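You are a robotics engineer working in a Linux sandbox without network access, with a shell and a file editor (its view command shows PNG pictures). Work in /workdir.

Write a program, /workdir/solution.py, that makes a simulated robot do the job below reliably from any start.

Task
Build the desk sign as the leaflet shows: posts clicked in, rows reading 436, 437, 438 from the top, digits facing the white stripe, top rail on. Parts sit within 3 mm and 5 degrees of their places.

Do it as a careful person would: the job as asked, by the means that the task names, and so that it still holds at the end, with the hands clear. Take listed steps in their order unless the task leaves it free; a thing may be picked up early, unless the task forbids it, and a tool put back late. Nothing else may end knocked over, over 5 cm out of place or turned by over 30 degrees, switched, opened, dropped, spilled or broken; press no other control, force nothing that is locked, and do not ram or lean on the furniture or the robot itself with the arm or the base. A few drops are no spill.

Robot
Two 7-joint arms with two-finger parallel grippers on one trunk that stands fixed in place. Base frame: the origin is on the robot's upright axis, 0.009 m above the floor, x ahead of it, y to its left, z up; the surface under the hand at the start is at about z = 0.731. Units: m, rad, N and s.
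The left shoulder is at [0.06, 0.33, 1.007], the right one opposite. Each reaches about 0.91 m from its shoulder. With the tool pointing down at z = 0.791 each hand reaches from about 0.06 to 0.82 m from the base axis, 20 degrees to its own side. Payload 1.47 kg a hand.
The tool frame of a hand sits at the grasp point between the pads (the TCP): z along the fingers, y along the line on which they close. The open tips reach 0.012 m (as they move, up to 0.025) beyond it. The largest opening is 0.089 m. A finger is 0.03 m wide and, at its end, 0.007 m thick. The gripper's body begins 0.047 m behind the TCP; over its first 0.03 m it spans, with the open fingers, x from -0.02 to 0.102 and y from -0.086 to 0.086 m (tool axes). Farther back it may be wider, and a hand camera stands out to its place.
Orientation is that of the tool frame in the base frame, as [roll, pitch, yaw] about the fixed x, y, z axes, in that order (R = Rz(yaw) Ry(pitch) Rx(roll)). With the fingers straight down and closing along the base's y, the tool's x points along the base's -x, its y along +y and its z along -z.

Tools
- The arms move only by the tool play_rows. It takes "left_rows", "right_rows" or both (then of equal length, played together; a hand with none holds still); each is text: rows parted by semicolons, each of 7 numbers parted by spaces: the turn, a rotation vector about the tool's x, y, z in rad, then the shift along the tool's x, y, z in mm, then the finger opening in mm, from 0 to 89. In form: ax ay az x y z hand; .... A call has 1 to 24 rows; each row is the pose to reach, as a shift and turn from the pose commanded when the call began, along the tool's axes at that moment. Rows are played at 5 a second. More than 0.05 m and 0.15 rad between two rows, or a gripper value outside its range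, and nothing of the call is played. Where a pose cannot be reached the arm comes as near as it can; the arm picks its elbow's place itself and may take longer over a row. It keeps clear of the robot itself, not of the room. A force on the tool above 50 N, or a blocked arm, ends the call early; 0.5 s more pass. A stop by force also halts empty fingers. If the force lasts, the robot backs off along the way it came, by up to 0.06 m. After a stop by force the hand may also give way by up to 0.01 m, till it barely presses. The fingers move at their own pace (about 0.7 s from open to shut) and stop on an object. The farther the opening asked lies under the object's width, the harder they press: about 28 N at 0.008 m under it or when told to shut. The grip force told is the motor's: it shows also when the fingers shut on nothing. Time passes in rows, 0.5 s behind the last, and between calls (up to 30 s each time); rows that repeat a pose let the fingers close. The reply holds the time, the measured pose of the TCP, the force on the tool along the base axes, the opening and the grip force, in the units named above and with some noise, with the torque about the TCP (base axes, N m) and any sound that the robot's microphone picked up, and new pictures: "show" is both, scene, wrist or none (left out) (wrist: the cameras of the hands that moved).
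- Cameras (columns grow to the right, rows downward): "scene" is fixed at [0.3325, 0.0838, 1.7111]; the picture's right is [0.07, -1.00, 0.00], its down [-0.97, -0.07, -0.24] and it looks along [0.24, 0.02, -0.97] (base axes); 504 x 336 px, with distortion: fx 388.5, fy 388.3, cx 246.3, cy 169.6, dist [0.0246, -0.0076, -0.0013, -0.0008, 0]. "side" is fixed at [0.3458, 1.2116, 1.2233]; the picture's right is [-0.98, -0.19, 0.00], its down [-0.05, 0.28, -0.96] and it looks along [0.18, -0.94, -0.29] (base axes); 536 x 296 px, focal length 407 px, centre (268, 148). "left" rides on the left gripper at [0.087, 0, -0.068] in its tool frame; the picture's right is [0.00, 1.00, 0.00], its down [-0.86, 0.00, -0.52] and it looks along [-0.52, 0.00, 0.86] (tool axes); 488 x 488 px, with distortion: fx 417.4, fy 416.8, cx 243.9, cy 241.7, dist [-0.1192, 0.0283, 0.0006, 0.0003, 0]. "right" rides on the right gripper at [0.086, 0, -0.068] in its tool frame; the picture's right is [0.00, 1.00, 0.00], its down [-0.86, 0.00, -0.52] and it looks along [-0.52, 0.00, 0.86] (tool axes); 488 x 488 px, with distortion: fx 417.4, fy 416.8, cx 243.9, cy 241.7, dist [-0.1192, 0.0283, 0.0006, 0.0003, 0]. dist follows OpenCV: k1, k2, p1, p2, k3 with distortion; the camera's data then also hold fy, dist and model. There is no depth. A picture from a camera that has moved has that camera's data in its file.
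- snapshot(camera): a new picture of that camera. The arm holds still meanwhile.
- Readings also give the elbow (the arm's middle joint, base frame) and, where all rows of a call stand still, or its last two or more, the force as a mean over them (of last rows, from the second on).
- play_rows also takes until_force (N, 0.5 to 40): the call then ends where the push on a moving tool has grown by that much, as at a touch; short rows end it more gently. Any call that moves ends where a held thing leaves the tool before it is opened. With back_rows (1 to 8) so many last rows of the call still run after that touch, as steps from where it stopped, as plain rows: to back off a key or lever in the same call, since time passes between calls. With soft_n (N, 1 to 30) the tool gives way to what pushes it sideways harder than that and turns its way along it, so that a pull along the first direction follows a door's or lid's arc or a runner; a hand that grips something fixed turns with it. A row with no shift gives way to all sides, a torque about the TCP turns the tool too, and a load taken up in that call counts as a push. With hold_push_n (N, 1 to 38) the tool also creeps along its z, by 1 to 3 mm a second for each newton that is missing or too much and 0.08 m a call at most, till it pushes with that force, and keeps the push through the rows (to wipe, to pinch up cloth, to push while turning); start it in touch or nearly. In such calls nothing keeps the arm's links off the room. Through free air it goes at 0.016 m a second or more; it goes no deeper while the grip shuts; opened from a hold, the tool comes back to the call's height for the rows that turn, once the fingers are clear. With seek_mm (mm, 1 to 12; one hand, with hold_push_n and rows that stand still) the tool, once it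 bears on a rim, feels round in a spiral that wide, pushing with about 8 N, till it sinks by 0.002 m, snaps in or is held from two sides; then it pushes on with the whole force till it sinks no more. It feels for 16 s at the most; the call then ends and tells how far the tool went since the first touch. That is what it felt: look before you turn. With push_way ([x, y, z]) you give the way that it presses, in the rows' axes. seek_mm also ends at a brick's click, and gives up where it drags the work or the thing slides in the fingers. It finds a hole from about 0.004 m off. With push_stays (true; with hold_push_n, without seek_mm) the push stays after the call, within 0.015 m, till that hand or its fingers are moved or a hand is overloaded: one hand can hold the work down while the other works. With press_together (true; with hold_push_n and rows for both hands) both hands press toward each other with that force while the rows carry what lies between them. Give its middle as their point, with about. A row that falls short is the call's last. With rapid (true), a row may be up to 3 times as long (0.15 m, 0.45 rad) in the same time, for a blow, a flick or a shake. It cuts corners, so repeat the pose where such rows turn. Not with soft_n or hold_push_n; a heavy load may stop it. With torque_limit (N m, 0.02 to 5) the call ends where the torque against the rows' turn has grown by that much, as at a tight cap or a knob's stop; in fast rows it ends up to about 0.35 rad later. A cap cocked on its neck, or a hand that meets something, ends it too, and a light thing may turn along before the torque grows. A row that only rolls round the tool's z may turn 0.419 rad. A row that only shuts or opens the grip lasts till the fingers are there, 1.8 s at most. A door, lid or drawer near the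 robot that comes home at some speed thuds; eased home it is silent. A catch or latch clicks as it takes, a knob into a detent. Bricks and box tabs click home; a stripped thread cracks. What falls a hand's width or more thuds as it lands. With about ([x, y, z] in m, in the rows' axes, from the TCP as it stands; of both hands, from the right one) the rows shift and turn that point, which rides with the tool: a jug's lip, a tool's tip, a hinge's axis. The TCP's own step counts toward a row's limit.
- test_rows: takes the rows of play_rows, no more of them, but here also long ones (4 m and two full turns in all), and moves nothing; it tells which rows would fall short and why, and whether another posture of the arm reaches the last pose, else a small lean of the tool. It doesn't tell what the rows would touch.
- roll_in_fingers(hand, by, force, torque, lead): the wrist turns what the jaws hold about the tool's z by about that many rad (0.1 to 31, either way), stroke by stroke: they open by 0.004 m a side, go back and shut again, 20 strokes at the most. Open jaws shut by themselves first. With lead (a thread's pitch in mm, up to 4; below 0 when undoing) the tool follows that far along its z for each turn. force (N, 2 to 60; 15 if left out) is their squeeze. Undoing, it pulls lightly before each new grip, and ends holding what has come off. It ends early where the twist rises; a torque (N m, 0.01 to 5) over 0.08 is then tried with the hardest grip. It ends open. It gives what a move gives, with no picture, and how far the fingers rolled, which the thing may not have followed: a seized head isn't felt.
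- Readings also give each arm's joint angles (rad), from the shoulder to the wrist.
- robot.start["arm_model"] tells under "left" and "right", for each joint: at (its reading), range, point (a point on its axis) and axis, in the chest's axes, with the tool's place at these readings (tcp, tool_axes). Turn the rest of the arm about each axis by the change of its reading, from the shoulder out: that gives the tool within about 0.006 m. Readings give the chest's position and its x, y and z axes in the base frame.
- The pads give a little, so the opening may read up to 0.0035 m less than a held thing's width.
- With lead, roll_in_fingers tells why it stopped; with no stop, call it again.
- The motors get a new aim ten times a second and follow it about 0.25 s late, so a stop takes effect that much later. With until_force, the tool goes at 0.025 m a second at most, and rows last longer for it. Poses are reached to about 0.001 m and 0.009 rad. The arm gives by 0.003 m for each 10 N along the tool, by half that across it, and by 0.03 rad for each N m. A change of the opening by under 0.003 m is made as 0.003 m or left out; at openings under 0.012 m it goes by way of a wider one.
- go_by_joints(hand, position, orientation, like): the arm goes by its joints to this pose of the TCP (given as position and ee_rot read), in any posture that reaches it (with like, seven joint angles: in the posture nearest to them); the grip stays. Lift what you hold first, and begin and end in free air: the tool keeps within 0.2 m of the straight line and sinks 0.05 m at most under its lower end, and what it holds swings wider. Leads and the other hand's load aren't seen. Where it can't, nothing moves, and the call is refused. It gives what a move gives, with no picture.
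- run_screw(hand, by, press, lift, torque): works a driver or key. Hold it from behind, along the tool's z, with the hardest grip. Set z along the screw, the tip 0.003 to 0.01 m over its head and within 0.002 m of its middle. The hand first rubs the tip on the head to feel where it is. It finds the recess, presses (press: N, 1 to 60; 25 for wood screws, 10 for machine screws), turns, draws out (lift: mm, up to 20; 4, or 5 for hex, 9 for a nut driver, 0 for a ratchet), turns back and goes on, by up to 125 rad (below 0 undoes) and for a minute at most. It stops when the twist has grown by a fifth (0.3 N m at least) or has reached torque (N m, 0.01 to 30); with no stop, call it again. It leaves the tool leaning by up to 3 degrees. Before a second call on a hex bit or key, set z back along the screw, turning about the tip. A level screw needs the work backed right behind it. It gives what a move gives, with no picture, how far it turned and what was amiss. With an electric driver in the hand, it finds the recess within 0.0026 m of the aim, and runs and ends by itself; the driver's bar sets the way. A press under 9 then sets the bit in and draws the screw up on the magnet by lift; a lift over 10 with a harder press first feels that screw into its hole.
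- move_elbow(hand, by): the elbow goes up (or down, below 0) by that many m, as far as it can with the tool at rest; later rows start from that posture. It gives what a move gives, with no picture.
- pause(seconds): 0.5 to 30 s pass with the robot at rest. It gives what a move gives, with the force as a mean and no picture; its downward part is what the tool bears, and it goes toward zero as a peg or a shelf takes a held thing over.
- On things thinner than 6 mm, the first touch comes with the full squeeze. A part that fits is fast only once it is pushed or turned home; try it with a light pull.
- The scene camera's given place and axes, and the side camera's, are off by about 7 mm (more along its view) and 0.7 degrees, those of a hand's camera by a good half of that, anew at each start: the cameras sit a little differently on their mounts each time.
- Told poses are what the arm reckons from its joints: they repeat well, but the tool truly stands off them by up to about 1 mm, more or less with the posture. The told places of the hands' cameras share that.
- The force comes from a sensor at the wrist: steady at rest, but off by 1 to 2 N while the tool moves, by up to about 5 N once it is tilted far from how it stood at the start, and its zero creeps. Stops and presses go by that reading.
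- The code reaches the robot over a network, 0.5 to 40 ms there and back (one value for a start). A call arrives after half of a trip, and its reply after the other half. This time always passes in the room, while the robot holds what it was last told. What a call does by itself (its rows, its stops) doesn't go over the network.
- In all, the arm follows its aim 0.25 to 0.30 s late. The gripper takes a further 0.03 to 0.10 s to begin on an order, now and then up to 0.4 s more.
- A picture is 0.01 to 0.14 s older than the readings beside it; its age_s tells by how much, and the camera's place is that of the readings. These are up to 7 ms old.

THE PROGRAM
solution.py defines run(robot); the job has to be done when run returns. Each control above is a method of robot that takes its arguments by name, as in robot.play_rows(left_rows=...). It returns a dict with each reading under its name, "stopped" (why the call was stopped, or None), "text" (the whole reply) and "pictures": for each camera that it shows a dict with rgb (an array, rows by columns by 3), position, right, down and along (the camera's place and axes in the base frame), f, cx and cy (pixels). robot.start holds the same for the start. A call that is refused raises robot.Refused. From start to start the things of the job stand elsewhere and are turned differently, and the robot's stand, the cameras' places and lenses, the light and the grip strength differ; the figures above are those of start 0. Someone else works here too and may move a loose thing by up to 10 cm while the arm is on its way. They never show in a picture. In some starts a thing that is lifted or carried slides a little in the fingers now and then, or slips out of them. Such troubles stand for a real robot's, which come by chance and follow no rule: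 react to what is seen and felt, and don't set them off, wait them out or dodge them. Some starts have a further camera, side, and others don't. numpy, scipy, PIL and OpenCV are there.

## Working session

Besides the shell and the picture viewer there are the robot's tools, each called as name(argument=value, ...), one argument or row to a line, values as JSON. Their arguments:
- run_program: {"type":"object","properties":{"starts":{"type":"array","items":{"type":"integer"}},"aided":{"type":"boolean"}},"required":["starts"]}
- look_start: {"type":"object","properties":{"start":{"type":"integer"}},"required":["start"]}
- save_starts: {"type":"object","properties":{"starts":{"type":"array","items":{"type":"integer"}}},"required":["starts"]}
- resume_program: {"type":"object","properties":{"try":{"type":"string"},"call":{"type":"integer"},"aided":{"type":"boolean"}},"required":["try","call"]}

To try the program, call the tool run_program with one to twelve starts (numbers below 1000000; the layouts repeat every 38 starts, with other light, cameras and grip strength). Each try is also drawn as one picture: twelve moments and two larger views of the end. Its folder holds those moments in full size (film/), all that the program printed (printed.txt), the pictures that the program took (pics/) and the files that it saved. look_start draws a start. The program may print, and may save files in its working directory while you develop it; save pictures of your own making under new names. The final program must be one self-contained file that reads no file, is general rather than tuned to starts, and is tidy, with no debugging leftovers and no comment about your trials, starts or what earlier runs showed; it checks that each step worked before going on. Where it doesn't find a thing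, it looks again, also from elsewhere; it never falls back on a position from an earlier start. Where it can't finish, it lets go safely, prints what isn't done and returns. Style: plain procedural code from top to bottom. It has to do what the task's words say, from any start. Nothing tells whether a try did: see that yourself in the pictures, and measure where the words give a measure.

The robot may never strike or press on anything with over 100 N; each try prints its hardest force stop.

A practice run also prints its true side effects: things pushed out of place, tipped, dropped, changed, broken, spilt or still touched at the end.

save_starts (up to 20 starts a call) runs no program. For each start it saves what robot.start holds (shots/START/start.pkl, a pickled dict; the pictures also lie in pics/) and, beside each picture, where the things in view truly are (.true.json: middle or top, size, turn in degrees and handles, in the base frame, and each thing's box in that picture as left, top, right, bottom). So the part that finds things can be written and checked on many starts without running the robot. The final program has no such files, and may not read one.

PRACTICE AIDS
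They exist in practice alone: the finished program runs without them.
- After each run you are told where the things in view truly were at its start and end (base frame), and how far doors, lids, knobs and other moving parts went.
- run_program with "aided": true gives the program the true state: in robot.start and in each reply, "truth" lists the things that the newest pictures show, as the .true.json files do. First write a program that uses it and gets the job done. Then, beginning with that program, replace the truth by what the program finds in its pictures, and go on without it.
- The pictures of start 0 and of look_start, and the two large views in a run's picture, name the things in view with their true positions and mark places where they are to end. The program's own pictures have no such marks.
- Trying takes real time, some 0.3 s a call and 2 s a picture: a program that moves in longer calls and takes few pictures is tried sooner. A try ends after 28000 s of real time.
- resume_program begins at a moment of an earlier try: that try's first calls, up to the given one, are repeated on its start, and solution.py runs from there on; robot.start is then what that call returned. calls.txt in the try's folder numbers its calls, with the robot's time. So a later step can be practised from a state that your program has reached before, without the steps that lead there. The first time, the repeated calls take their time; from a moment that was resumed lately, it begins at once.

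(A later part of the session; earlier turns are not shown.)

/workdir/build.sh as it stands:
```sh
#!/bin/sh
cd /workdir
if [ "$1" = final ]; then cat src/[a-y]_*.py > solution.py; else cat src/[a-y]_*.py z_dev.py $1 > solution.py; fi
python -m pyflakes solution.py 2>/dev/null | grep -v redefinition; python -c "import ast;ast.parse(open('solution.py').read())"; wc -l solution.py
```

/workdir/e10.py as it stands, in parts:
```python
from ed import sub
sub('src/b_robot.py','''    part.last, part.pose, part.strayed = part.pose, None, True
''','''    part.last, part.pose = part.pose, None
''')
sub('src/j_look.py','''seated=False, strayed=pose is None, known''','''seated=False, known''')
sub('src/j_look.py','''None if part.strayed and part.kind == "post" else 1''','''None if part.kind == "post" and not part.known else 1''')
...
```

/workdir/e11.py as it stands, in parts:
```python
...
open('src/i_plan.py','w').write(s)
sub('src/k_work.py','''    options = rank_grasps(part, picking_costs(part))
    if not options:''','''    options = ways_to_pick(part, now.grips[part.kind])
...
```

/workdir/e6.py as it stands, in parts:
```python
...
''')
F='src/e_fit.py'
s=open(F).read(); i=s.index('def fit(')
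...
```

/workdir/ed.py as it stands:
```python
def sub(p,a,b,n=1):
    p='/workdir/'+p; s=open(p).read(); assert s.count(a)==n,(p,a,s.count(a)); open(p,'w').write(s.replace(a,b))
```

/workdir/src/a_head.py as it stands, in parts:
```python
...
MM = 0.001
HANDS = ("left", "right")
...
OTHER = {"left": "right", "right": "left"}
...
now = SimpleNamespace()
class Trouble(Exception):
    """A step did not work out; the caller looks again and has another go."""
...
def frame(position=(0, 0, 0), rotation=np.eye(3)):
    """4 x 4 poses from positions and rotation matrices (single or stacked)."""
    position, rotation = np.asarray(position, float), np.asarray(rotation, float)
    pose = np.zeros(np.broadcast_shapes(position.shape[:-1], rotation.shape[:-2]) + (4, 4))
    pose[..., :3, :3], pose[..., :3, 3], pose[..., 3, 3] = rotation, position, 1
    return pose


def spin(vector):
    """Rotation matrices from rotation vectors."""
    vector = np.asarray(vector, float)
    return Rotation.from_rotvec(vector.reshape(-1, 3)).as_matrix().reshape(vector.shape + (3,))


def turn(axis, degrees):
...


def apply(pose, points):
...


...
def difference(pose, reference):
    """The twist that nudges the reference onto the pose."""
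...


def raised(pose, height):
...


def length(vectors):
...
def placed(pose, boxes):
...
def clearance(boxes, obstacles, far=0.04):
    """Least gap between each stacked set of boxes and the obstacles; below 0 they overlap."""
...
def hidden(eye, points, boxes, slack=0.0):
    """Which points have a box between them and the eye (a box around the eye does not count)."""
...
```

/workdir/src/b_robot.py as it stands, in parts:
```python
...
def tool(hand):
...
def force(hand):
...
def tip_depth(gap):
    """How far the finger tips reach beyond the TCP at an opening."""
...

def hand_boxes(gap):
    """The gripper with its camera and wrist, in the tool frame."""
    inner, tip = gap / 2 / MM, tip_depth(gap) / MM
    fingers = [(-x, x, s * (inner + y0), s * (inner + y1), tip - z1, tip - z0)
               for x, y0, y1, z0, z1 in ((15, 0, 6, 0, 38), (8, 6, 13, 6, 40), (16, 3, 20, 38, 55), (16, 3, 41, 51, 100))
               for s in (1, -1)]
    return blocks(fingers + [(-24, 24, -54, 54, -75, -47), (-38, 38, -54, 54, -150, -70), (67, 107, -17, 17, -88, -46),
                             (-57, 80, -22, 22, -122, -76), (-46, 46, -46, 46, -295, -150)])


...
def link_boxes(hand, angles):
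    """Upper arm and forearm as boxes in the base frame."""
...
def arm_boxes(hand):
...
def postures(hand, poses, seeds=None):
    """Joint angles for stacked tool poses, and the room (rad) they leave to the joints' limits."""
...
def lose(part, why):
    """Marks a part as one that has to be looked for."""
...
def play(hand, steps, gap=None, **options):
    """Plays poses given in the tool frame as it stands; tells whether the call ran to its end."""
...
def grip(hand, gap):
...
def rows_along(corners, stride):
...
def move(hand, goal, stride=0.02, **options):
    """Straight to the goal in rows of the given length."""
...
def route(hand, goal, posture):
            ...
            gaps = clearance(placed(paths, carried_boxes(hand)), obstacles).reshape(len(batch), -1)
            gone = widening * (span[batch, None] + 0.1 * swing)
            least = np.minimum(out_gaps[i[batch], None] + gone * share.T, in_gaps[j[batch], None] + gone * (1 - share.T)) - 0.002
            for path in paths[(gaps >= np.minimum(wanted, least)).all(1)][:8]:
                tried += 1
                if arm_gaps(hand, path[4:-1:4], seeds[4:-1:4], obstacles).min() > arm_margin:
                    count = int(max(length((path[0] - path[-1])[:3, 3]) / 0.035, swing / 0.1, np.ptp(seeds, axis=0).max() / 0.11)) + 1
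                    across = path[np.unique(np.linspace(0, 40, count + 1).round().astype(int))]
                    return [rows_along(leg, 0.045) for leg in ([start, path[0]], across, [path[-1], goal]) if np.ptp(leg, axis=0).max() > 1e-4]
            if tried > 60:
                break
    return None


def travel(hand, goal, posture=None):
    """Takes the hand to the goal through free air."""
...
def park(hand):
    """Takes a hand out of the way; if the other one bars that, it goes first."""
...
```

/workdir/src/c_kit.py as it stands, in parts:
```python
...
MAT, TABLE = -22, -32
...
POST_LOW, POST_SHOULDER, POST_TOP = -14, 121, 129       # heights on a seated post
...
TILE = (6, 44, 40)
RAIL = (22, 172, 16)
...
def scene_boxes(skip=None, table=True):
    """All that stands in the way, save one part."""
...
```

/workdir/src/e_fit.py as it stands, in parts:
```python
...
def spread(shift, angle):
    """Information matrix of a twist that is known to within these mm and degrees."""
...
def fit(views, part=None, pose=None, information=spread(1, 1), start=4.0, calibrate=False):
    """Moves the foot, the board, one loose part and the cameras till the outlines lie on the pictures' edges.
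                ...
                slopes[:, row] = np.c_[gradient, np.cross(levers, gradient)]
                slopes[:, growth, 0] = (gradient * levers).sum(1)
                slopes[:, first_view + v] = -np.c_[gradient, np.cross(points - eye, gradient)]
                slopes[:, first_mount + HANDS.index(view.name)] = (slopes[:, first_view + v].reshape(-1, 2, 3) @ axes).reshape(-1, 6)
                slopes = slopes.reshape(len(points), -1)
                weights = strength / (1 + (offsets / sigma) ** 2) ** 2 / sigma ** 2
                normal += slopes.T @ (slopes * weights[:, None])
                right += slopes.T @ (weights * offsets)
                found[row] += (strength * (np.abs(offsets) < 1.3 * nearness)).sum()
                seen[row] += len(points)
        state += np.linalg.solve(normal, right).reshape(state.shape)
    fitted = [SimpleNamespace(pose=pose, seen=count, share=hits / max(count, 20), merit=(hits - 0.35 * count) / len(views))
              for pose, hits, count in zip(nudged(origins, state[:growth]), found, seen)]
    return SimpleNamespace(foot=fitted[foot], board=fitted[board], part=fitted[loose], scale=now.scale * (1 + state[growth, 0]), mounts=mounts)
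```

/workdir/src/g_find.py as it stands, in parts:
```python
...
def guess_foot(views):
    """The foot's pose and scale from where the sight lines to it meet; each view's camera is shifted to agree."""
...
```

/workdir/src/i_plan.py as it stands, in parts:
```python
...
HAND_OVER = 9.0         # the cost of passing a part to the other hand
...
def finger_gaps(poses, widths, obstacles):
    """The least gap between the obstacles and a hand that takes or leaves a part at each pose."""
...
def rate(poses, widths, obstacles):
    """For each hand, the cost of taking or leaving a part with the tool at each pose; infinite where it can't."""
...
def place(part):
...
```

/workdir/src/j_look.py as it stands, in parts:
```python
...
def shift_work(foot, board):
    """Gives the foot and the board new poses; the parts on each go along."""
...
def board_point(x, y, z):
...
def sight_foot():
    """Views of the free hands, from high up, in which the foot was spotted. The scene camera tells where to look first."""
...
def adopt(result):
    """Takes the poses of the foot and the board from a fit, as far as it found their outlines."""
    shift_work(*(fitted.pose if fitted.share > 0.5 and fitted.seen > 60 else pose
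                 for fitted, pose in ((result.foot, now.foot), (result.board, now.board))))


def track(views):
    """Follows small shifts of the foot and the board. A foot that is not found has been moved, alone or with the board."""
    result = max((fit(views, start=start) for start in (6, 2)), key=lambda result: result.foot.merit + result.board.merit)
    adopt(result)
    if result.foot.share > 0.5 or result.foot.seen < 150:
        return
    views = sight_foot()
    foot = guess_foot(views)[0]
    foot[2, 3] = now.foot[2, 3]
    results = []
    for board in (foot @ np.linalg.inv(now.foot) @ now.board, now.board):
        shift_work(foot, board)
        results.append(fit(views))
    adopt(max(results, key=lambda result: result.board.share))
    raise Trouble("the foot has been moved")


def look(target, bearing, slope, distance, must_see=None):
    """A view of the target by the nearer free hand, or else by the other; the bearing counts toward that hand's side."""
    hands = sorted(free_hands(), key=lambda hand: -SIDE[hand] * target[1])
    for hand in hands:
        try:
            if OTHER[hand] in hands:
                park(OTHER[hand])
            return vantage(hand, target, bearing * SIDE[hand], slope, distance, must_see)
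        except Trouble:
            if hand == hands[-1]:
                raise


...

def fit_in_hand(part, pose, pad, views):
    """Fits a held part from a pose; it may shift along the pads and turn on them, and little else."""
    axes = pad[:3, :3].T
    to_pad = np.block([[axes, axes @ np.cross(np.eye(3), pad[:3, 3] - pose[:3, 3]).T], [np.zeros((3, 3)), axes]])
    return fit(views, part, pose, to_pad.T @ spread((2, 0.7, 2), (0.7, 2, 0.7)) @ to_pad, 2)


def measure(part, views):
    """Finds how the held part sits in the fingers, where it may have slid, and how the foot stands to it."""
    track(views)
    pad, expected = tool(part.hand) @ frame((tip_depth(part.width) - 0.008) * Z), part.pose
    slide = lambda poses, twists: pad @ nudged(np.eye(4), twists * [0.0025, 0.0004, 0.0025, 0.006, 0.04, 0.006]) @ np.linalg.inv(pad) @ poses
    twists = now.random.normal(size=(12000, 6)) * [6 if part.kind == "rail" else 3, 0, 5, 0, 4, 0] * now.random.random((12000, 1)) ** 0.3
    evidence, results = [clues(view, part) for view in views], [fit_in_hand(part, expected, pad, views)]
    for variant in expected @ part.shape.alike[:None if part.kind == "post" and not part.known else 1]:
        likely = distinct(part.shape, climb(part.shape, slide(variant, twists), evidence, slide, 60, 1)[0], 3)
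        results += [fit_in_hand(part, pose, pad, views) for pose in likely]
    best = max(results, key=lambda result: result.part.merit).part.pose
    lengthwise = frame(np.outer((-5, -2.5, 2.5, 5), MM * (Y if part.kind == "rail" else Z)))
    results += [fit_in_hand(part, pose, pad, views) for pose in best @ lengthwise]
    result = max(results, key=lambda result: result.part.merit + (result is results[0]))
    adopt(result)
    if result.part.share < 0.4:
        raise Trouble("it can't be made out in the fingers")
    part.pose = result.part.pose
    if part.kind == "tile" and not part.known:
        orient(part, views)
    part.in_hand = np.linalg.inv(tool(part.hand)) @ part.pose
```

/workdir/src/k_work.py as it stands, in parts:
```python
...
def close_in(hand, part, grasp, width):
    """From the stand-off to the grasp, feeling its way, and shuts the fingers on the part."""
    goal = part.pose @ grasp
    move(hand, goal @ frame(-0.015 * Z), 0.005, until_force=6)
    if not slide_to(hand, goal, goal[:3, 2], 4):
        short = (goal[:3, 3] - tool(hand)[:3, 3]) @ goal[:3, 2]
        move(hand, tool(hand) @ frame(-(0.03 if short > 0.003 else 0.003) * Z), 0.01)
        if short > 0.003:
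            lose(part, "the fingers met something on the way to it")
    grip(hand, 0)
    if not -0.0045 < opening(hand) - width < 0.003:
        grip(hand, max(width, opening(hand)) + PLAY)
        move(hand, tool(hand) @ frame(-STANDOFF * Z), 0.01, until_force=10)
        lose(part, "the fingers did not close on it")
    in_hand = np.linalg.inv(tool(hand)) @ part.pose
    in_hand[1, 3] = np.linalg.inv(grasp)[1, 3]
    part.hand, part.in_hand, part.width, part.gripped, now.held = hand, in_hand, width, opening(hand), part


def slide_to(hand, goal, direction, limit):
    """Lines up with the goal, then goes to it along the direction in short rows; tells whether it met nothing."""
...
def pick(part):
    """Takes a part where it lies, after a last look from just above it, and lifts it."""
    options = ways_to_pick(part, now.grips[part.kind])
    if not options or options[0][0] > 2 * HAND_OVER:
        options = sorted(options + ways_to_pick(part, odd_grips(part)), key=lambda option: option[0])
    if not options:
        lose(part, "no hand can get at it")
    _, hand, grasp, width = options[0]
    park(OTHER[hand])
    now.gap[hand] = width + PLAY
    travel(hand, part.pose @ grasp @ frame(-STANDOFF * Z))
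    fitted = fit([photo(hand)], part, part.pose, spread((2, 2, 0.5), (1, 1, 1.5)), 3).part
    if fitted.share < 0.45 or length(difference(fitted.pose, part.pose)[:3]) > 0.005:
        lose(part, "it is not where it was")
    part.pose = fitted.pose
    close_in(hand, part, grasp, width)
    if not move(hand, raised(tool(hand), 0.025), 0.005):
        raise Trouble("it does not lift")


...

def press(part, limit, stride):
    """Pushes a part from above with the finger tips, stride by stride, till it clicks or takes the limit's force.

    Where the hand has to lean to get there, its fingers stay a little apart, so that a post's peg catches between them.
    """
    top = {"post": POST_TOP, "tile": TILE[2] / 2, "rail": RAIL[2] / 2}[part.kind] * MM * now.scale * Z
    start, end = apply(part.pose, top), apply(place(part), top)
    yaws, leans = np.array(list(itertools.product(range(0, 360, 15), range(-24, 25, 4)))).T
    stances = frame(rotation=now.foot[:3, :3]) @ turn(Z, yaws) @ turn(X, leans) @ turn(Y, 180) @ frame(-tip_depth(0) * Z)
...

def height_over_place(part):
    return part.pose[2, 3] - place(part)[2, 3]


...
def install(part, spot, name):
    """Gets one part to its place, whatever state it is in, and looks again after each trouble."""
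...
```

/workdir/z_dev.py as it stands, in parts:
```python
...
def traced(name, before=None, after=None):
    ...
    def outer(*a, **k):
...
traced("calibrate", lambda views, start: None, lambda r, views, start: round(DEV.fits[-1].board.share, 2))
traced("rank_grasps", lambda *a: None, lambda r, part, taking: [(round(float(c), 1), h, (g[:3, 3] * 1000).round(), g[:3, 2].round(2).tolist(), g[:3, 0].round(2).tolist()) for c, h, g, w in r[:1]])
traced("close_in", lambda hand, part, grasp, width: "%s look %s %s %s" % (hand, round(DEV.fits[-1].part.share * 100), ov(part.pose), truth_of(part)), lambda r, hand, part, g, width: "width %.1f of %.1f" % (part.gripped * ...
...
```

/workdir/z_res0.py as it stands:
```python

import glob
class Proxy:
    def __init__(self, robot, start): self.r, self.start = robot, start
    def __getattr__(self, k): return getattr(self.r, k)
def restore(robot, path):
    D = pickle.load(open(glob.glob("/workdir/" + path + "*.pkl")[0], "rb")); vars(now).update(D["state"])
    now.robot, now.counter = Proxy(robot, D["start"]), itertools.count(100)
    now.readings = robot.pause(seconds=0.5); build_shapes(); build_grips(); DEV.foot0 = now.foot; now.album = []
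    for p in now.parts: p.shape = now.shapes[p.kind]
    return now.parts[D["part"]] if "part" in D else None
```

```bash
cd /workdir && cat > e12.py <<'EOF'
from ed import sub
# --- in-hand
s=open('src/j_look.py').read()
a=s.index('def fit_in_hand'); b=s.index('def measure')
s=s[:a]+'''def squared(pose, pad):
    """The nearest pose in which a part lies flat between the pads, and midway."""
    local = np.linalg.inv(pad) @ pose
    k = np.abs(local[1, :3]).argmax()
    local = frame(rotation=spin(np.cross(local[:3, k] * np.sign(local[1, k]), Y))) @ local
    return pad @ frame(-local[1, 3] * Y) @ local


def fit_in_hand(part, pose, pad, views):
    """Fits a held part from a pose; it may shift along the pads and turn on them, and little else."""
    pose, axes, give = squared(pose, pad), pad[:3, :3].T, 0.1 if part.width < 0.01 else 0.5
    to_pad = np.block([[axes, axes @ np.cross(np.eye(3), pad[:3, 3] - pose[:3, 3]).T], [np.zeros((3, 3)), axes]])
    return fit(views, part, pose, to_pad.T @ spread((2, 0.5, 2), (give, 2, give)) @ to_pad, 2)


'''+s[b:]
a=s.index('def track'); b=s.index('def look(')
s=s[:a]+'''def track(views):
    """Follows small shifts of the foot and the board, and looks for the foot anew if these views don't show it."""
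    result = max((fit(views, start=start) for start in (6, 2)), key=lambda result: result.foot.merit + result.board.merit)
    adopt(result)
    if result.foot.share < 0.35 and result.foot.seen > 150:
        refind_foot()


def refind_foot():
    """Finds the foot from high up; it may have been moved, alone or with the board. A pose that does not fit is not kept."""
    views, before, results = sight_foot(), (now.foot, now.board), []
    spotted_at = guess_foot(views)[0]
    spotted_at[2, 3] = now.foot[2, 3]
    for foot, board in (before, (spotted_at, now.board), (spotted_at, spotted_at @ np.linalg.inv(now.foot) @ now.board)):
        shift_work(foot, board)
        for view in views:
            view.pose = view.told @ now.mount[view.name]
        results.append(fit(views))
    shift_work(*before)
    adopt(max(results, key=lambda result: result.foot.share + result.board.share))
    raise Trouble("the foot had to be looked for")


'''+s[b:]
open('src/j_look.py','w').write(s)
sub('src/j_look.py','''fitted.pose if fitted.share > 0.5 and fitted.seen > 60''','''fitted.pose if fitted.share > 0.55 and fitted.seen > 60''')
sub('src/e_fit.py','''                found[row] += (strength * (np.abs(offsets) < 1.3 * nearness)).sum()
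                seen[row] += len(points)
''','''                if b < 2 or row == loose:                # the seated parts only help to place the foot
                    found[row] += (strength * (np.abs(offsets) < 1.3 * nearness)).sum()
                    seen[row] += len(points)
''')
sub('src/k_work.py','''    in_hand = np.linalg.inv(tool(hand)) @ part.pose
    in_hand[1, 3] = np.linalg.inv(grasp)[1, 3]
''','''    in_hand = np.linalg.inv(tool(hand)) @ squared(part.pose, pads(hand, width))
''')
sub('src/j_look.py','''tool(part.hand) @ frame((tip_depth(part.width) - 0.008) * Z), part.pose''','''pads(part.hand, part.width), part.pose''')
sub('src/b_robot.py','''def hand_boxes(gap):''','''def pads(hand, gap):
    """The pose of the point between the pads where they hold a part."""
    return tool(hand) @ frame((tip_depth(gap) - 0.008) * Z)


def hand_boxes(gap):''')
# --- slower in tight places
sub('src/b_robot.py','''                    return [rows_along(leg, 0.045) for leg in ([start, path[0]], across, [path[-1], goal]) if np.ptp(leg, axis=0).max() > 1e-4]''',
'''                    legs = zip(([start, path[0]], across, [path[-1], goal]), (out_gaps[0], 2 * wanted, in_gaps[0]))
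                    return [rows_along(leg, np.clip(2 * gap, 0.012, 0.045)) for leg, gap in legs if np.ptp(leg, axis=0).max() > 1e-4]''')
# --- press / drag
s=open('src/k_work.py').read()
a=s.index('def press('); b=s.index('def height_over_place')
s=s[:a]+'''def poise(part, start, ends, end_costs=0.0):
    """Brings shut finger tips over a point on top of a part, so that they can go on to the best of the ends.

    Returns the hand, its pose less the point, and that end. Where the hand has to lean to get there, its fingers stay
    a little apart, so that a post's peg catches between them.
    """
    yaws, leans = np.array(list(itertools.product(range(0, 360, 15), range(-24, 25, 4)))).T
    stances = frame(rotation=now.foot[:3, :3]) @ turn(Z, yaws) @ turn(X, leans) @ turn(Y, 180) @ frame(-tip_depth(0) * Z)
    costs = rate((frame(np.vstack([start, ends]) + 0.003 * Z)[:, None] @ stances).reshape(-1, 4, 4), 0.0, scene_boxes(part))
    for hand in HANDS:
        costs[hand] = costs[hand].reshape(-1, len(stances))
        costs[hand] = np.maximum(costs[hand][0], costs[hand][1:]) + np.reshape(end_costs, (-1, 1)) + np.abs(leans) / 10
        costs[hand] += 0.3 * length(difference(stances, tool(hand))[:, 3:]) + 2 * length(tool(hand)[:2, 3] - start[:2])
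    hand = min(HANDS, key=lambda hand: costs[hand].min())
    if costs[hand].min() == np.inf:
        raise Trouble("no finger tip can get at it")
    j, k = np.unravel_index(costs[hand].argmin(), costs[hand].shape)
    poses, other = frame([ends[j], start, start + 0.06 * Z]) @ stances[k], arm_boxes(OTHER[hand])
    if min(*clearance(placed(poses, hand_boxes(0)), other), *clearance(link_boxes(hand, postures(hand, poses)[0]), other)) < 0.03:
        park(OTHER[hand])
    now.gap[hand] = 0.003 * bool(leans[k])
    travel(hand, frame(start + 0.02 * Z) @ stances[k])
    grip(hand, now.gap[hand])
    return hand, stances[k], ends[j]


def press(part, limit, stride):
    """Pushes a part from above with the finger tips, stride by stride, till it clicks or takes the limit's force."""
    top = {"post": POST_TOP, "tile": TILE[2] / 2, "rail": RAIL[2] / 2}[part.kind] * MM * now.scale * Z
    start = apply(part.pose, top)
    hand, stance, end = poise(part, start, [apply(place(part), top)])
    unloaded, pushed = force(hand), np.zeros(3)
    slide_to(hand, frame(np.append(start[:2], end[2] - 0.003)) @ stance, -Z, 3)
    for _ in range(18):
        load = force(hand) - unloaded
        if now.clicked or load[2] > limit:
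            break
        sideways = (((frame(end) @ stance)[:3, 3] - tool(hand)[:3, 3]) * 0.7 + load * 0.25 * MM).clip(-0.0015, 0.0015)
        step = np.append(sideways[:2], -stride)
        pushed += step
        if not play(hand, frame(step @ tool(hand)[:3, :3])[None]):
            pushed[:] = 0
            break
    play(hand, frame(np.outer((0.25, 0.5, 0.75, 1), -pushed) @ tool(hand)[:3, :3]))
    for height in (0.005, 0.055):
        move(hand, raised(tool(hand), height))


def drag(part):
    """Draws a part that no grasp has room for toward freer ground, with the finger tips on top of it."""
    obstacles, grips, middle = scene_boxes(part), now.grips[part.kind], apply(part.pose, part.shape.middle)
    shifts = turn(Z, np.arange(0, 360, 15))[:, None, :3, 0] @ now.board[:3, :3].T * np.arange(0, 0.085, 0.01)[:, None]
    gaps = clearance(placed(frame(shifts) @ part.pose, part.shape.boxes), obstacles).reshape(shifts.shape[:2])
    shifts = shifts[:, 2::2][np.logical_and.accumulate(gaps > min(0, gaps[0, 0]) - 0.001, 1)[:, 2::2]]
    if not len(shifts):
        raise Trouble("it is wedged in")
    steep = np.argsort((part.pose @ grips.poses)[:, 2, 2])[:30]
    room = [finger_gaps(frame(shift) @ part.pose @ grips.poses[steep], grips.widths[steep], obstacles) > 0 for shift in shifts]
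    costs = 10 / (1 + np.sum(room, 1)) + 10 * length(shifts) + 10 * length(middle + shifts - board_point(-90, 0, MAT))
    best = np.argsort(costs + part.troubles * now.random.random(len(costs)) / 2)[:8]
    upward = middle + np.outer(np.arange(0, 0.08, 0.0005), Z)
    top = upward[hidden(middle + Z, upward, placed(part.pose, part.shape.boxes))][-1]
    hand, stance, end = poise(part, top, top + shifts[best], costs[best])
    slide_to(hand, frame(top - 0.005 * Z) @ stance, -Z, 3)
    move(hand, raised(tool(hand), -0.005))
    move(hand, frame(end - top) @ tool(hand), 0.004, until_force=15)
    move(hand, raised(tool(hand), 0.04), 0.01)


'''+s[b:]
s=s.replace('''    if not options:
        lose(part, "no hand can get at it")''','''    if not options or options[0][0] > 4 * HAND_OVER:
        drag(part)
        lose(part, "it had to be drawn clear")''')
open('src/k_work.py','w').write(s)
EOF
python e12.py; ./build.sh; cat bench_measure.py; cat > t26.py <<'EOF'
exec(open('dev.py').read())
kind=sys.argv[1]; E=[]; N=[]
F=[f for f in sorted(glob.glob('runs/021*/d*_measure.pkl'))]
for f in F[::int(sys.argv[2])]:
    S=pickle.load(open(f,'rb'))
    if S['state']['parts'][S['part']].kind!=kind: continue
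    D,V,part=load(f[:-4]); measure(part,V)
    c=apply(part.pose,part.shape.middle); T=min(D['truth'].values(),key=lambda t:length(t['centre']-c)); Fo=[t for t in D['truth'].values() if 'foot' in t['name']]
    if not Fo: continue
    yaw=np.degrees(np.arctan2(part.pose[1,0],part.pose[0,0])); e=(yaw-T['turn']+45)%90-45
    E.append([*((c-T['centre'])-(now.foot[:3,3]-Fo[0]['centre']))[:2]*1000,e]); N.append(f[9:-12])
E=np.array(E); print(len(E),E.mean(0),E.std(0)); [print(n,e) for n,e in zip(N,E) if abs(e[2])>1.3 or abs(e[:2]).max()>1.8]
EOF
python - <<'EOF'
import pickle,glob
D=pickle.load(open(glob.glob('/workdir/runs/021_start0/d030*')[0],'rb')); print(list(D['truth'].values())[0])
EOF
```

```text
1935 solution.py
exec(open('dev.py').read())
import os
WORD=dict(zip("2345678", "two three four five six seven eight".split()))
def true_centre(D,part):
    word=part.kind if part.kind!='tile' else WORD[part.digit]+' tile'
    c=apply(part.pose,part.shape.middle); T=[np.array(t['centre']) for t in D['truth'].values() if word in t['name']]
    return min(T,key=lambda t:length(t-c)) if T else None
if not os.path.exists('refs.pkl'):
    refs={}
    for f in sorted(glob.glob('runs/016_*/d*_measure.pkl')):
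        D,V,part=load(f[:-4]); c=true_centre(D,part)
        if c is None: continue
        off=c-apply(part.pose,part.shape.middle)
        if length(off)>0.004: part.pose=frame(off)@part.pose
        r=fit(V,[(part,part.pose,spread(2,2))],3)
        if length(apply(r.poses[0],part.shape.middle)-c)<0.002 and r.shares[0]>0.7: refs[f]=(part.kind,r.poses[0])
    pickle.dump(refs,open('refs.pkl','wb'))
refs=pickle.load(open('refs.pkl','rb'))
kind=sys.argv[1]; N=int(sys.argv[2]); rng=np.random.default_rng(int(sys.argv[3]) if len(sys.argv)>3 else 0)
files=[f for f in refs if refs[f][0]==kind and not ('start17' in f and 18<int(f.split('/d')[1][:3])<48)]
ok=0; t0=time.process_time()
for n in range(N):
    f=files[rng.integers(len(files))]; D,V,part=load(f[:-4]); ref=refs[f][1]
    pad=tool(part.hand)@frame((tip_depth(part.width)-0.008)*Z)
    tw=np.r_[rng.uniform(-1,1)*(0.017 if kind=='rail' else 0.007),0,rng.uniform(-0.3,1)*(0.018 if kind=='post' else 0.012),0,np.radians(rng.uniform(-12,12))*(rng.random()<0.7),0]
    part.pose=pad@np.linalg.inv(nudged(np.eye(4),tw))@np.linalg.inv(pad)@ref; part.in_hand=np.linalg.inv(tool(part.hand))@part.pose
    try: measure(part,V); e=difference(part.pose,ref)
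    except Trouble as t: e=np.ones(6)
    good=length(e[:3])<0.0012 and length(e[3:])<0.03; ok+=good
    if not good: print(f,'slide',tw[[0,2]]*1000,np.degrees(tw[4]).round(),'err',e[:3]*1000,np.degrees(e[3:]))
print(kind,len(files),'files',ok,'of',N,'cpu each %.1f'%((time.process_time()-t0)/N))
{'name': 'number four tile', 'centre': [0.547, 0.296, 0.76], 'size': [0.042, 0.006, 0.038], 'yaw': -93.0, 'tilt': 0, 'foot_top_z': [0.741, 0.779]}
```

```bash
cd /workdir && sed -i "s/T\['turn'\]/T['yaw']/; s/    if not Fo: continue/    Fo=Fo or [dict(centre=now.foot[:3,3])]/" t26.py && (export OMP_NUM_THREADS=1; (python t26.py tile 4; python bench_measure.py tile 40; python bench_measure.py rail 15) > v/o1.txt 2>&1 & (python t26.py post 4; python bench_measure.py post 40) > v/o2.txt 2>&1; wait); cat v/o1.txt v/o2.txt
```

```text
67 [ 0.14 -0.28 -0.  ] [0.4  0.47 0.33]
runs/016_start8/d037_measure.pkl slide [-3.22 -2.96] -0.0 err [-0.69  0.2   0.33] [-0.44  1.8  -0.52]
runs/016_start22/d045_measure.pkl slide [5.78 5.86] 6.0 err [-0.59 -0.21 -0.25] [ 0.11 -0.05 -1.74]
runs/016_start38/d044_measure.pkl slide [2.6  6.55] 5.0 err [-0.72  0.08  0.32] [-0.19  0.11 -2.25]
runs/016_start17/d073_measure.pkl slide [6.36 4.2 ] -2.0 err [-1.05  0.31  0.45] [-1.09  1.62 -1.06]
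runs/016_start17/d073_measure.pkl slide [0.41 8.66] -0.0 err [-1.05  0.32  0.45] [-1.15  1.62 -1.06]
runs/016_start38/d026_measure.pkl slide [3.25 5.98] -0.0 err [-0.79 -0.11  0.58] [-1.59  0.31 -2.1 ]
runs/016_start0/d026_measure.pkl slide [-6.78  8.22] 0.0 err [-0.9  -0.13  0.65] [-1.28  0.24 -2.27]
runs/016_start17/d073_measure.pkl slide [0.74 5.67] 8.0 err [-1.05  0.32  0.46] [-1.12  1.62 -1.06]
runs/016_start17/d057_measure.pkl slide [6.67 8.5 ] -5.0 err [ 0.39 -0.27 -0.14] [1.89 0.33 1.62]
tile 108 files 31 of 40 cpu each 2.4
runs/016_start12/d052_measure.pkl slide [-2.63 -3.16] -9.0 err [-0.7   0.81 -0.52] [-0.63  4.76 -0.11]
runs/016_start12/d055_measure.pkl slide [5. 6.] -0.0 err [-0.08 -0.23  0.54] [ 0.25 -3.4  -0.08]
runs/016_start12/d055_measure.pkl slide [-9.28  6.12] -0.0 err [-0.07 -0.19  0.55] [ 0.25 -3.44 -0.08]
rail 12 files 12 of 15 cpu each 2.6
25 [0.21 0.01 0.18] [0.49 0.64 0.41]
start2/d018 [1.67 1.96 0.86]
runs/016_start17/d016_measure.pkl slide [-3.82  9.18] -0.0 err [-0.01 -0.24 -0.93] [-0.59 -0.01  2.36]
runs/016_start8/d024_measure.pkl slide [ 6.4  -1.92] 0.0 err [-0.34 -0.07  1.54] [-0.2   0.09  1.15]
runs/016_start8/d005_measure.pkl slide [3.25 8.98] -0.0 err [ 0.02 -0.09 -6.6 ] [-0.06 -0.08  0.85]
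post 63 files 37 of 40 cpu each 1.8
```

```bash
cd /workdir && cat >> z_dev.py <<'EOF'
traced("drag", lambda part: "")
traced("poise", lambda *a: None, lambda r, part, start, *a: "%s shift %s" % (r[0], (r[2] - start) @ now.foot[:3, :3] * 1000))
traced("odd_grips", lambda *a: None, lambda r, *a: len(r.poses))
EOF
sed -i 's/lambda r, part, taking:/lambda r, *a:/' z_dev.py
cat z_res0.py > z_res.py && cat >> z_res.py <<'EOF'
def run(robot):
    f = "021_start30/d047" if robot.start["t"] > 900 else "021_start27/d037"
    part = restore(robot, "runs/" + f); part.pose = pickle.load(open("/workdir/stuck.pkl", "rb"))[f]
    install(part, part.place, "tile")
EOF
./build.sh z_res.py
```

```text
1953 solution.py
```

resume_program(
  try="021_start30",
  call=418,
  aided=true,
)

```text
start 30: the program ran to its end; ended at 1196 s after 88 calls; force stops 0; side effects: none; picture: runs/024_start30/film.png
truly, at the start (base frame, m): number four tile middle [0.562, 0.289, 0.762], turned -86.0 degrees; number three tile middle [0.628, 0.35, 0.762], turned -86.0 degrees; number eight tile middle [0.588, -0.092, 0.762], turned -86.0 degrees; number four tile middle [0.635, 0.239, 0.762], turned -86.0 degrees; number three tile middle [0.584, -0.037, 0.762], turned -86.0 degrees; number seven tile middle [0.657, -0.087, 0.762], turned -86.0 degrees; number four tile middle [0.661, -0.143, 0.762], turned -86.0 degrees; number three tile middle [0.565, 0.234, 0.762], turned -86.0 degrees; number six tile middle [0.631, 0.294, 0.762], turned -86.0 degrees; sign top rail middle [0.619, -0.073, 0.751], turned -87.0 degrees; grooved post middle [0.699, 0.323, 0.813], turned -86.0 degrees; grooved post middle [0.703, 0.266, 0.813], turned -86.0 degrees; grooved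 post middle [0.724, -0.049, 0.813], turned -86.0 degrees; grooved post middle [0.728, -0.106, 0.813], turned -86.0 degrees; number two tile middle [0.558, 0.345, 0.762], turned -86.0 degrees; sign parts board middle [0.639, 0.103, 0.746], turned -86.0 degrees
truly, at the end (base frame, m): number four tile middle [0.694, 0.154, 0.822], turned -86.0 degrees; number three tile middle [0.696, 0.107, 0.86], turned -86.0 degrees; number eight tile middle [0.7, 0.06, 0.784], turned -86.0 degrees; number four tile middle [0.694, 0.154, 0.784], turned -86.0 degrees; number three tile middle [0.697, 0.107, 0.822], turned -86.0 degrees; number seven tile middle [0.7, 0.06, 0.822], turned -86.0 degrees; number four tile middle [0.693, 0.155, 0.86], turned -86.0 degrees; number three tile middle [0.697, 0.107, 0.784], turned -86.0 degrees; number six tile middle [0.701, 0.059, 0.86], turned -86.0 degrees; sign top rail middle [0.619, -0.073, 0.751], turned -87.0 degrees; grooved post middle [0.692, 0.179, 0.819], turned -86.0 degrees; grooved post middle [0.695, 0.131, 0.819], turned -86.0 degrees; grooved post middle [0.698, 0.083, 0.819], turned -85.0 degrees; grooved post middle [0.702, 0.035, 0.819], turned -86.0 degrees; number five tile middle [0.654, -0.032, 0.762], turned -86.0 degrees; sign foot middle [0.697, 0.107, 0.754], turned -86.0 degrees
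tile: it had to be drawn clear
tile: no grasp suits its place
```

```bash
cd /workdir; grep -v "  step" runs/024_start30/log.txt | sed 's/array//g; s/the force on the tool changed by as much as was asked; the commanded pose now/F/' | cut -c1-170 | head -50
```

```text
 939.0 c0  >install ==== tile
 939.0 c0    <rank_grasps [] cpu 0.7
 939.0 c0    <odd_grips 242 cpu 0.6
 939.0 c0    <rank_grasps [(41.4, 'left', ([26.,  0.,  5.]), [-0.89, 0.0, -0.45], [0.45, 0.0, -0.89])] cpu 0.5
 939.0 c0    >drag 
 945.4 c3     <poise left shift [-5.2 19.3  0. ] cpu 1.2
 948.3 c4      reply ['stopped in row 12 (left hand): F l'] [0.2 0.1 0.8] [ 0.  -0.6  0.2]
 948.3 c4     <slide_to False left [-0.7 -0.4 -7.3 -0.5 -2.5  7.2] F [0.2 0.1 0.8] cpu 0.0
 952.3 c7    !bring it had to be drawn clear
 963.2 c10   >find tile
 981.3 c17    >search d001 far
 981.3 c17    <search [(44, 0.88, ([-17., 131., -18.,   1., -89.,   1.])), (43, 0.87, ([-17., 131., -18.,   1., -89.,   1.])), (43, 0.87, ([-17., 131., -18.,   1., -89., 
1025.9 c28    >search d002 near
1025.9 c28    <search [(39, 0.89, ([-17., 131., -18.,   1., -89.,   1.])), (35, 0.82, ([-17., 131., -18.,   1., -89.,   1.])), (35, 0.8, ([-17., 131., -18.,   1., -89.,  
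1025.9 c28   <find [-17.3 131.2 -18.3  -1.3  90.7   1.1] known True est-true [ 0.   0.7 -1.3] tilt 90 cpu 32.5
1025.9 c28    <rank_grasps [] cpu 0.8
1025.9 c28    <odd_grips 218 cpu 0.7
1025.9 c28    <rank_grasps [(24.3, 'left', ([-25.,   0., -13.]), [0.96, 0.0, 0.28], [-0.28, 0.0, 0.96])] cpu 0.6
1047.8 c31    >close_in left look 88 [-17.2 131.5 -18.4  -1.5  89.9   1.2] est-true [ 0.1  1.  -1.4] tilt 90
1052.7 c33     <slide_to True left [ 0.4 -0.1 -0.1  1.   0.2  1.2] F [ 0.2 -0.1  0.6] cpu 0.0
1054.2 c34    <close_in width 42.0 of 42.1 cpu 0.0
1056.7 c35    >hand_over 
1056.7 c35     <rank_grasps [(7.7, 'right', ([ 0., -9., 25.]), [0.0, 0.5, -0.87], [0.0, 0.87, 0.5])] cpu 0.3
1075.2 c42     <measure d003 foot [-0.4 -0.6  0.2] moved [-0.2  0.4 -0.2 -0.2  2.3  0.7] at [-110.    30.6  169.8   23.8   65.3  -86.4] fits [(25, 0.91), (25, 0.91)] est-
1075.2 c42     >close_in right look 53 [-110.    30.6  169.8   23.8   65.3  -86.4] est-true [-0.1  0.2 -1.2] tilt 64
1081.8 c44      <slide_to True left [0.8 0.  0.3 1.2 3.2 1.6] F [0.7 0.1 0.6] cpu 0.0
1082.8 c45     <close_in width 5.5 of 5.7 cpu 0.0
1092.8 c49    >hand_over 
1092.8 c49     <rank_grasps [(16.8, 'left', ([  6.,   0., -22.]), [-0.26, 0.0, 0.97], [0.97, 0.0, 0.26])] cpu 1.4
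1109.2 c54     <measure d004 foot [-0.2  0.  -0.1] moved [ 0.6  0.3 -0.4  0.  -0.3  0. ] at [-109.4  -51.4  170.    17.1   59.1  -83.2] fits [(14, 0.75), (17, 0.82)] est-
1109.2 c54     >close_in left look 56 [-109.4  -51.4  170.    17.1   59.1  -83.2] est-true [ 0.3  0.6 -0. ] tilt 55
1115.9 c56      <slide_to True left [ 0.8 -0.  -0.3  6.9 -2.5 -5.7] F [-0.1 -1.6 -2.4] cpu 0.0
1117.3 c57     <close_in width 42.3 of 42.1 cpu 0.0
1129.3 c61    >hand_over 
1129.3 c61     <rank_grasps [(5.1, 'right', ([  0., -12.,  22.]), [0.0, 0.71, -0.71], [0.0, 0.71, 0.71])] cpu 0.4
1139.8 c65     <measure d005 foot [ 0.2 -0.1  0.1] moved [ 0.4 -0.2  0.  -0.5  1.6 -0. ] at [-111.6  -50.   169.8   -8.5   61.9  -44.7] fits [(31, 0.97), (31, 0.97)] est-
1139.8 c65     >close_in right look 59 [-111.6  -50.   169.8   -8.5   61.9  -44.7] est-true [ 0.6  0.4 -0.2] tilt 59
1147.2 c67      <slide_to True left [ 0.3  0.2  0.1  1.4  2.  -2.6] F [0.5 0.3 0.5] cpu 0.0
1148.1 c68     <close_in width 6.1 of 5.7 cpu 0.0
1167.8 c74    !bring no grasp suits its place
1182.2 c79    <measure d006 foot [-0.1 -0.1 -0.1] moved [-0.9  0.2  0.4  0.   1.1 -0. ] at [  0.9 -48.4 168.6   1.    0.3   0.4] fits [(14, 0.89), (14, 0.91)] est-true [ 
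1186.5 c82    <measure d007 foot [ 0.2 -0.1 -0.1] moved [ 0.5 -0.1 -0.1  0.  -0.1 -0. ] at [ -0.4 -47.5 146.    0.1  -0.3  -0. ] fits [(15, 0.88), (15, 0.89)] est-true [ 
1192.3 c83    <slide_to True left [-0.1  0.  -0.5 -0.1  1.4  1.4] F [ 0.4 -0.1  0.3] cpu 0.0
1196.4 c87   <seen_in_place d008 True [  0.  -47.8  95.6  -0.   -0.   -0. ] False est-true [-0.3  1.5 -1.5] tilt 0 cpu 0.8
1196.4 c87  <install est-true [-0.3  1.5 -1.5] tilt 0 cpu 62.9
```

```bash
cd /workdir && ls && wc -l src/*.py && cat build.sh
```

```text
base1.py
bench_measure.py
bench_search.py
bs.sh
build.sh
dev.py
e1.py
e10.py
e11.py
e12.py
e2.py
e3.py
e4.py
e5.py
e6.py
e7.py
e8.py
e9.py
ed.py
exp_survey.py
kin0.py
lg.sh
lib0.py
pics
poses.pkl
reach0.py
refs.pkl
runs
shots
show.py
show2.py
solution.py
src
src_v17
start0
stuck.pkl
t1.py
t10.py
t11.py
t12.py
t13.py
t14.py
t15.py
t16.py
t17.py
t18.py
t19.py
t2.py
t20.py
t21.py
t22.py
t23.py
t24.py
t25.py
t26.py
t3.py
t4.py
t5.py
t6.py
t7.py
t8.py
t9.py
v
z_dev.py
z_drop.py
z_res.py
z_res0.py
  114 src/a_head.py
  260 src/b_robot.py
  126 src/c_kit.py
   70 src/d_cam.py
  100 src/e_fit.py
  250 src/f_search.py
   70 src/g_find.py
   52 src/h_read.py
  159 src/i_plan.py
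  261 src/j_look.py
  280 src/k_work.py
   87 src/l_main.py
 1829 total
#!/bin/sh
cd /workdir
if [ "$1" = final ]; then cat src/[a-y]_*.py > solution.py; else cat src/[a-y]_*.py z_dev.py $1 > solution.py; fi
python -m pyflakes solution.py 2>/dev/null | grep -v redefinition; python -c "import ast;ast.parse(open('solution.py').read())"; wc -l solution.py
```

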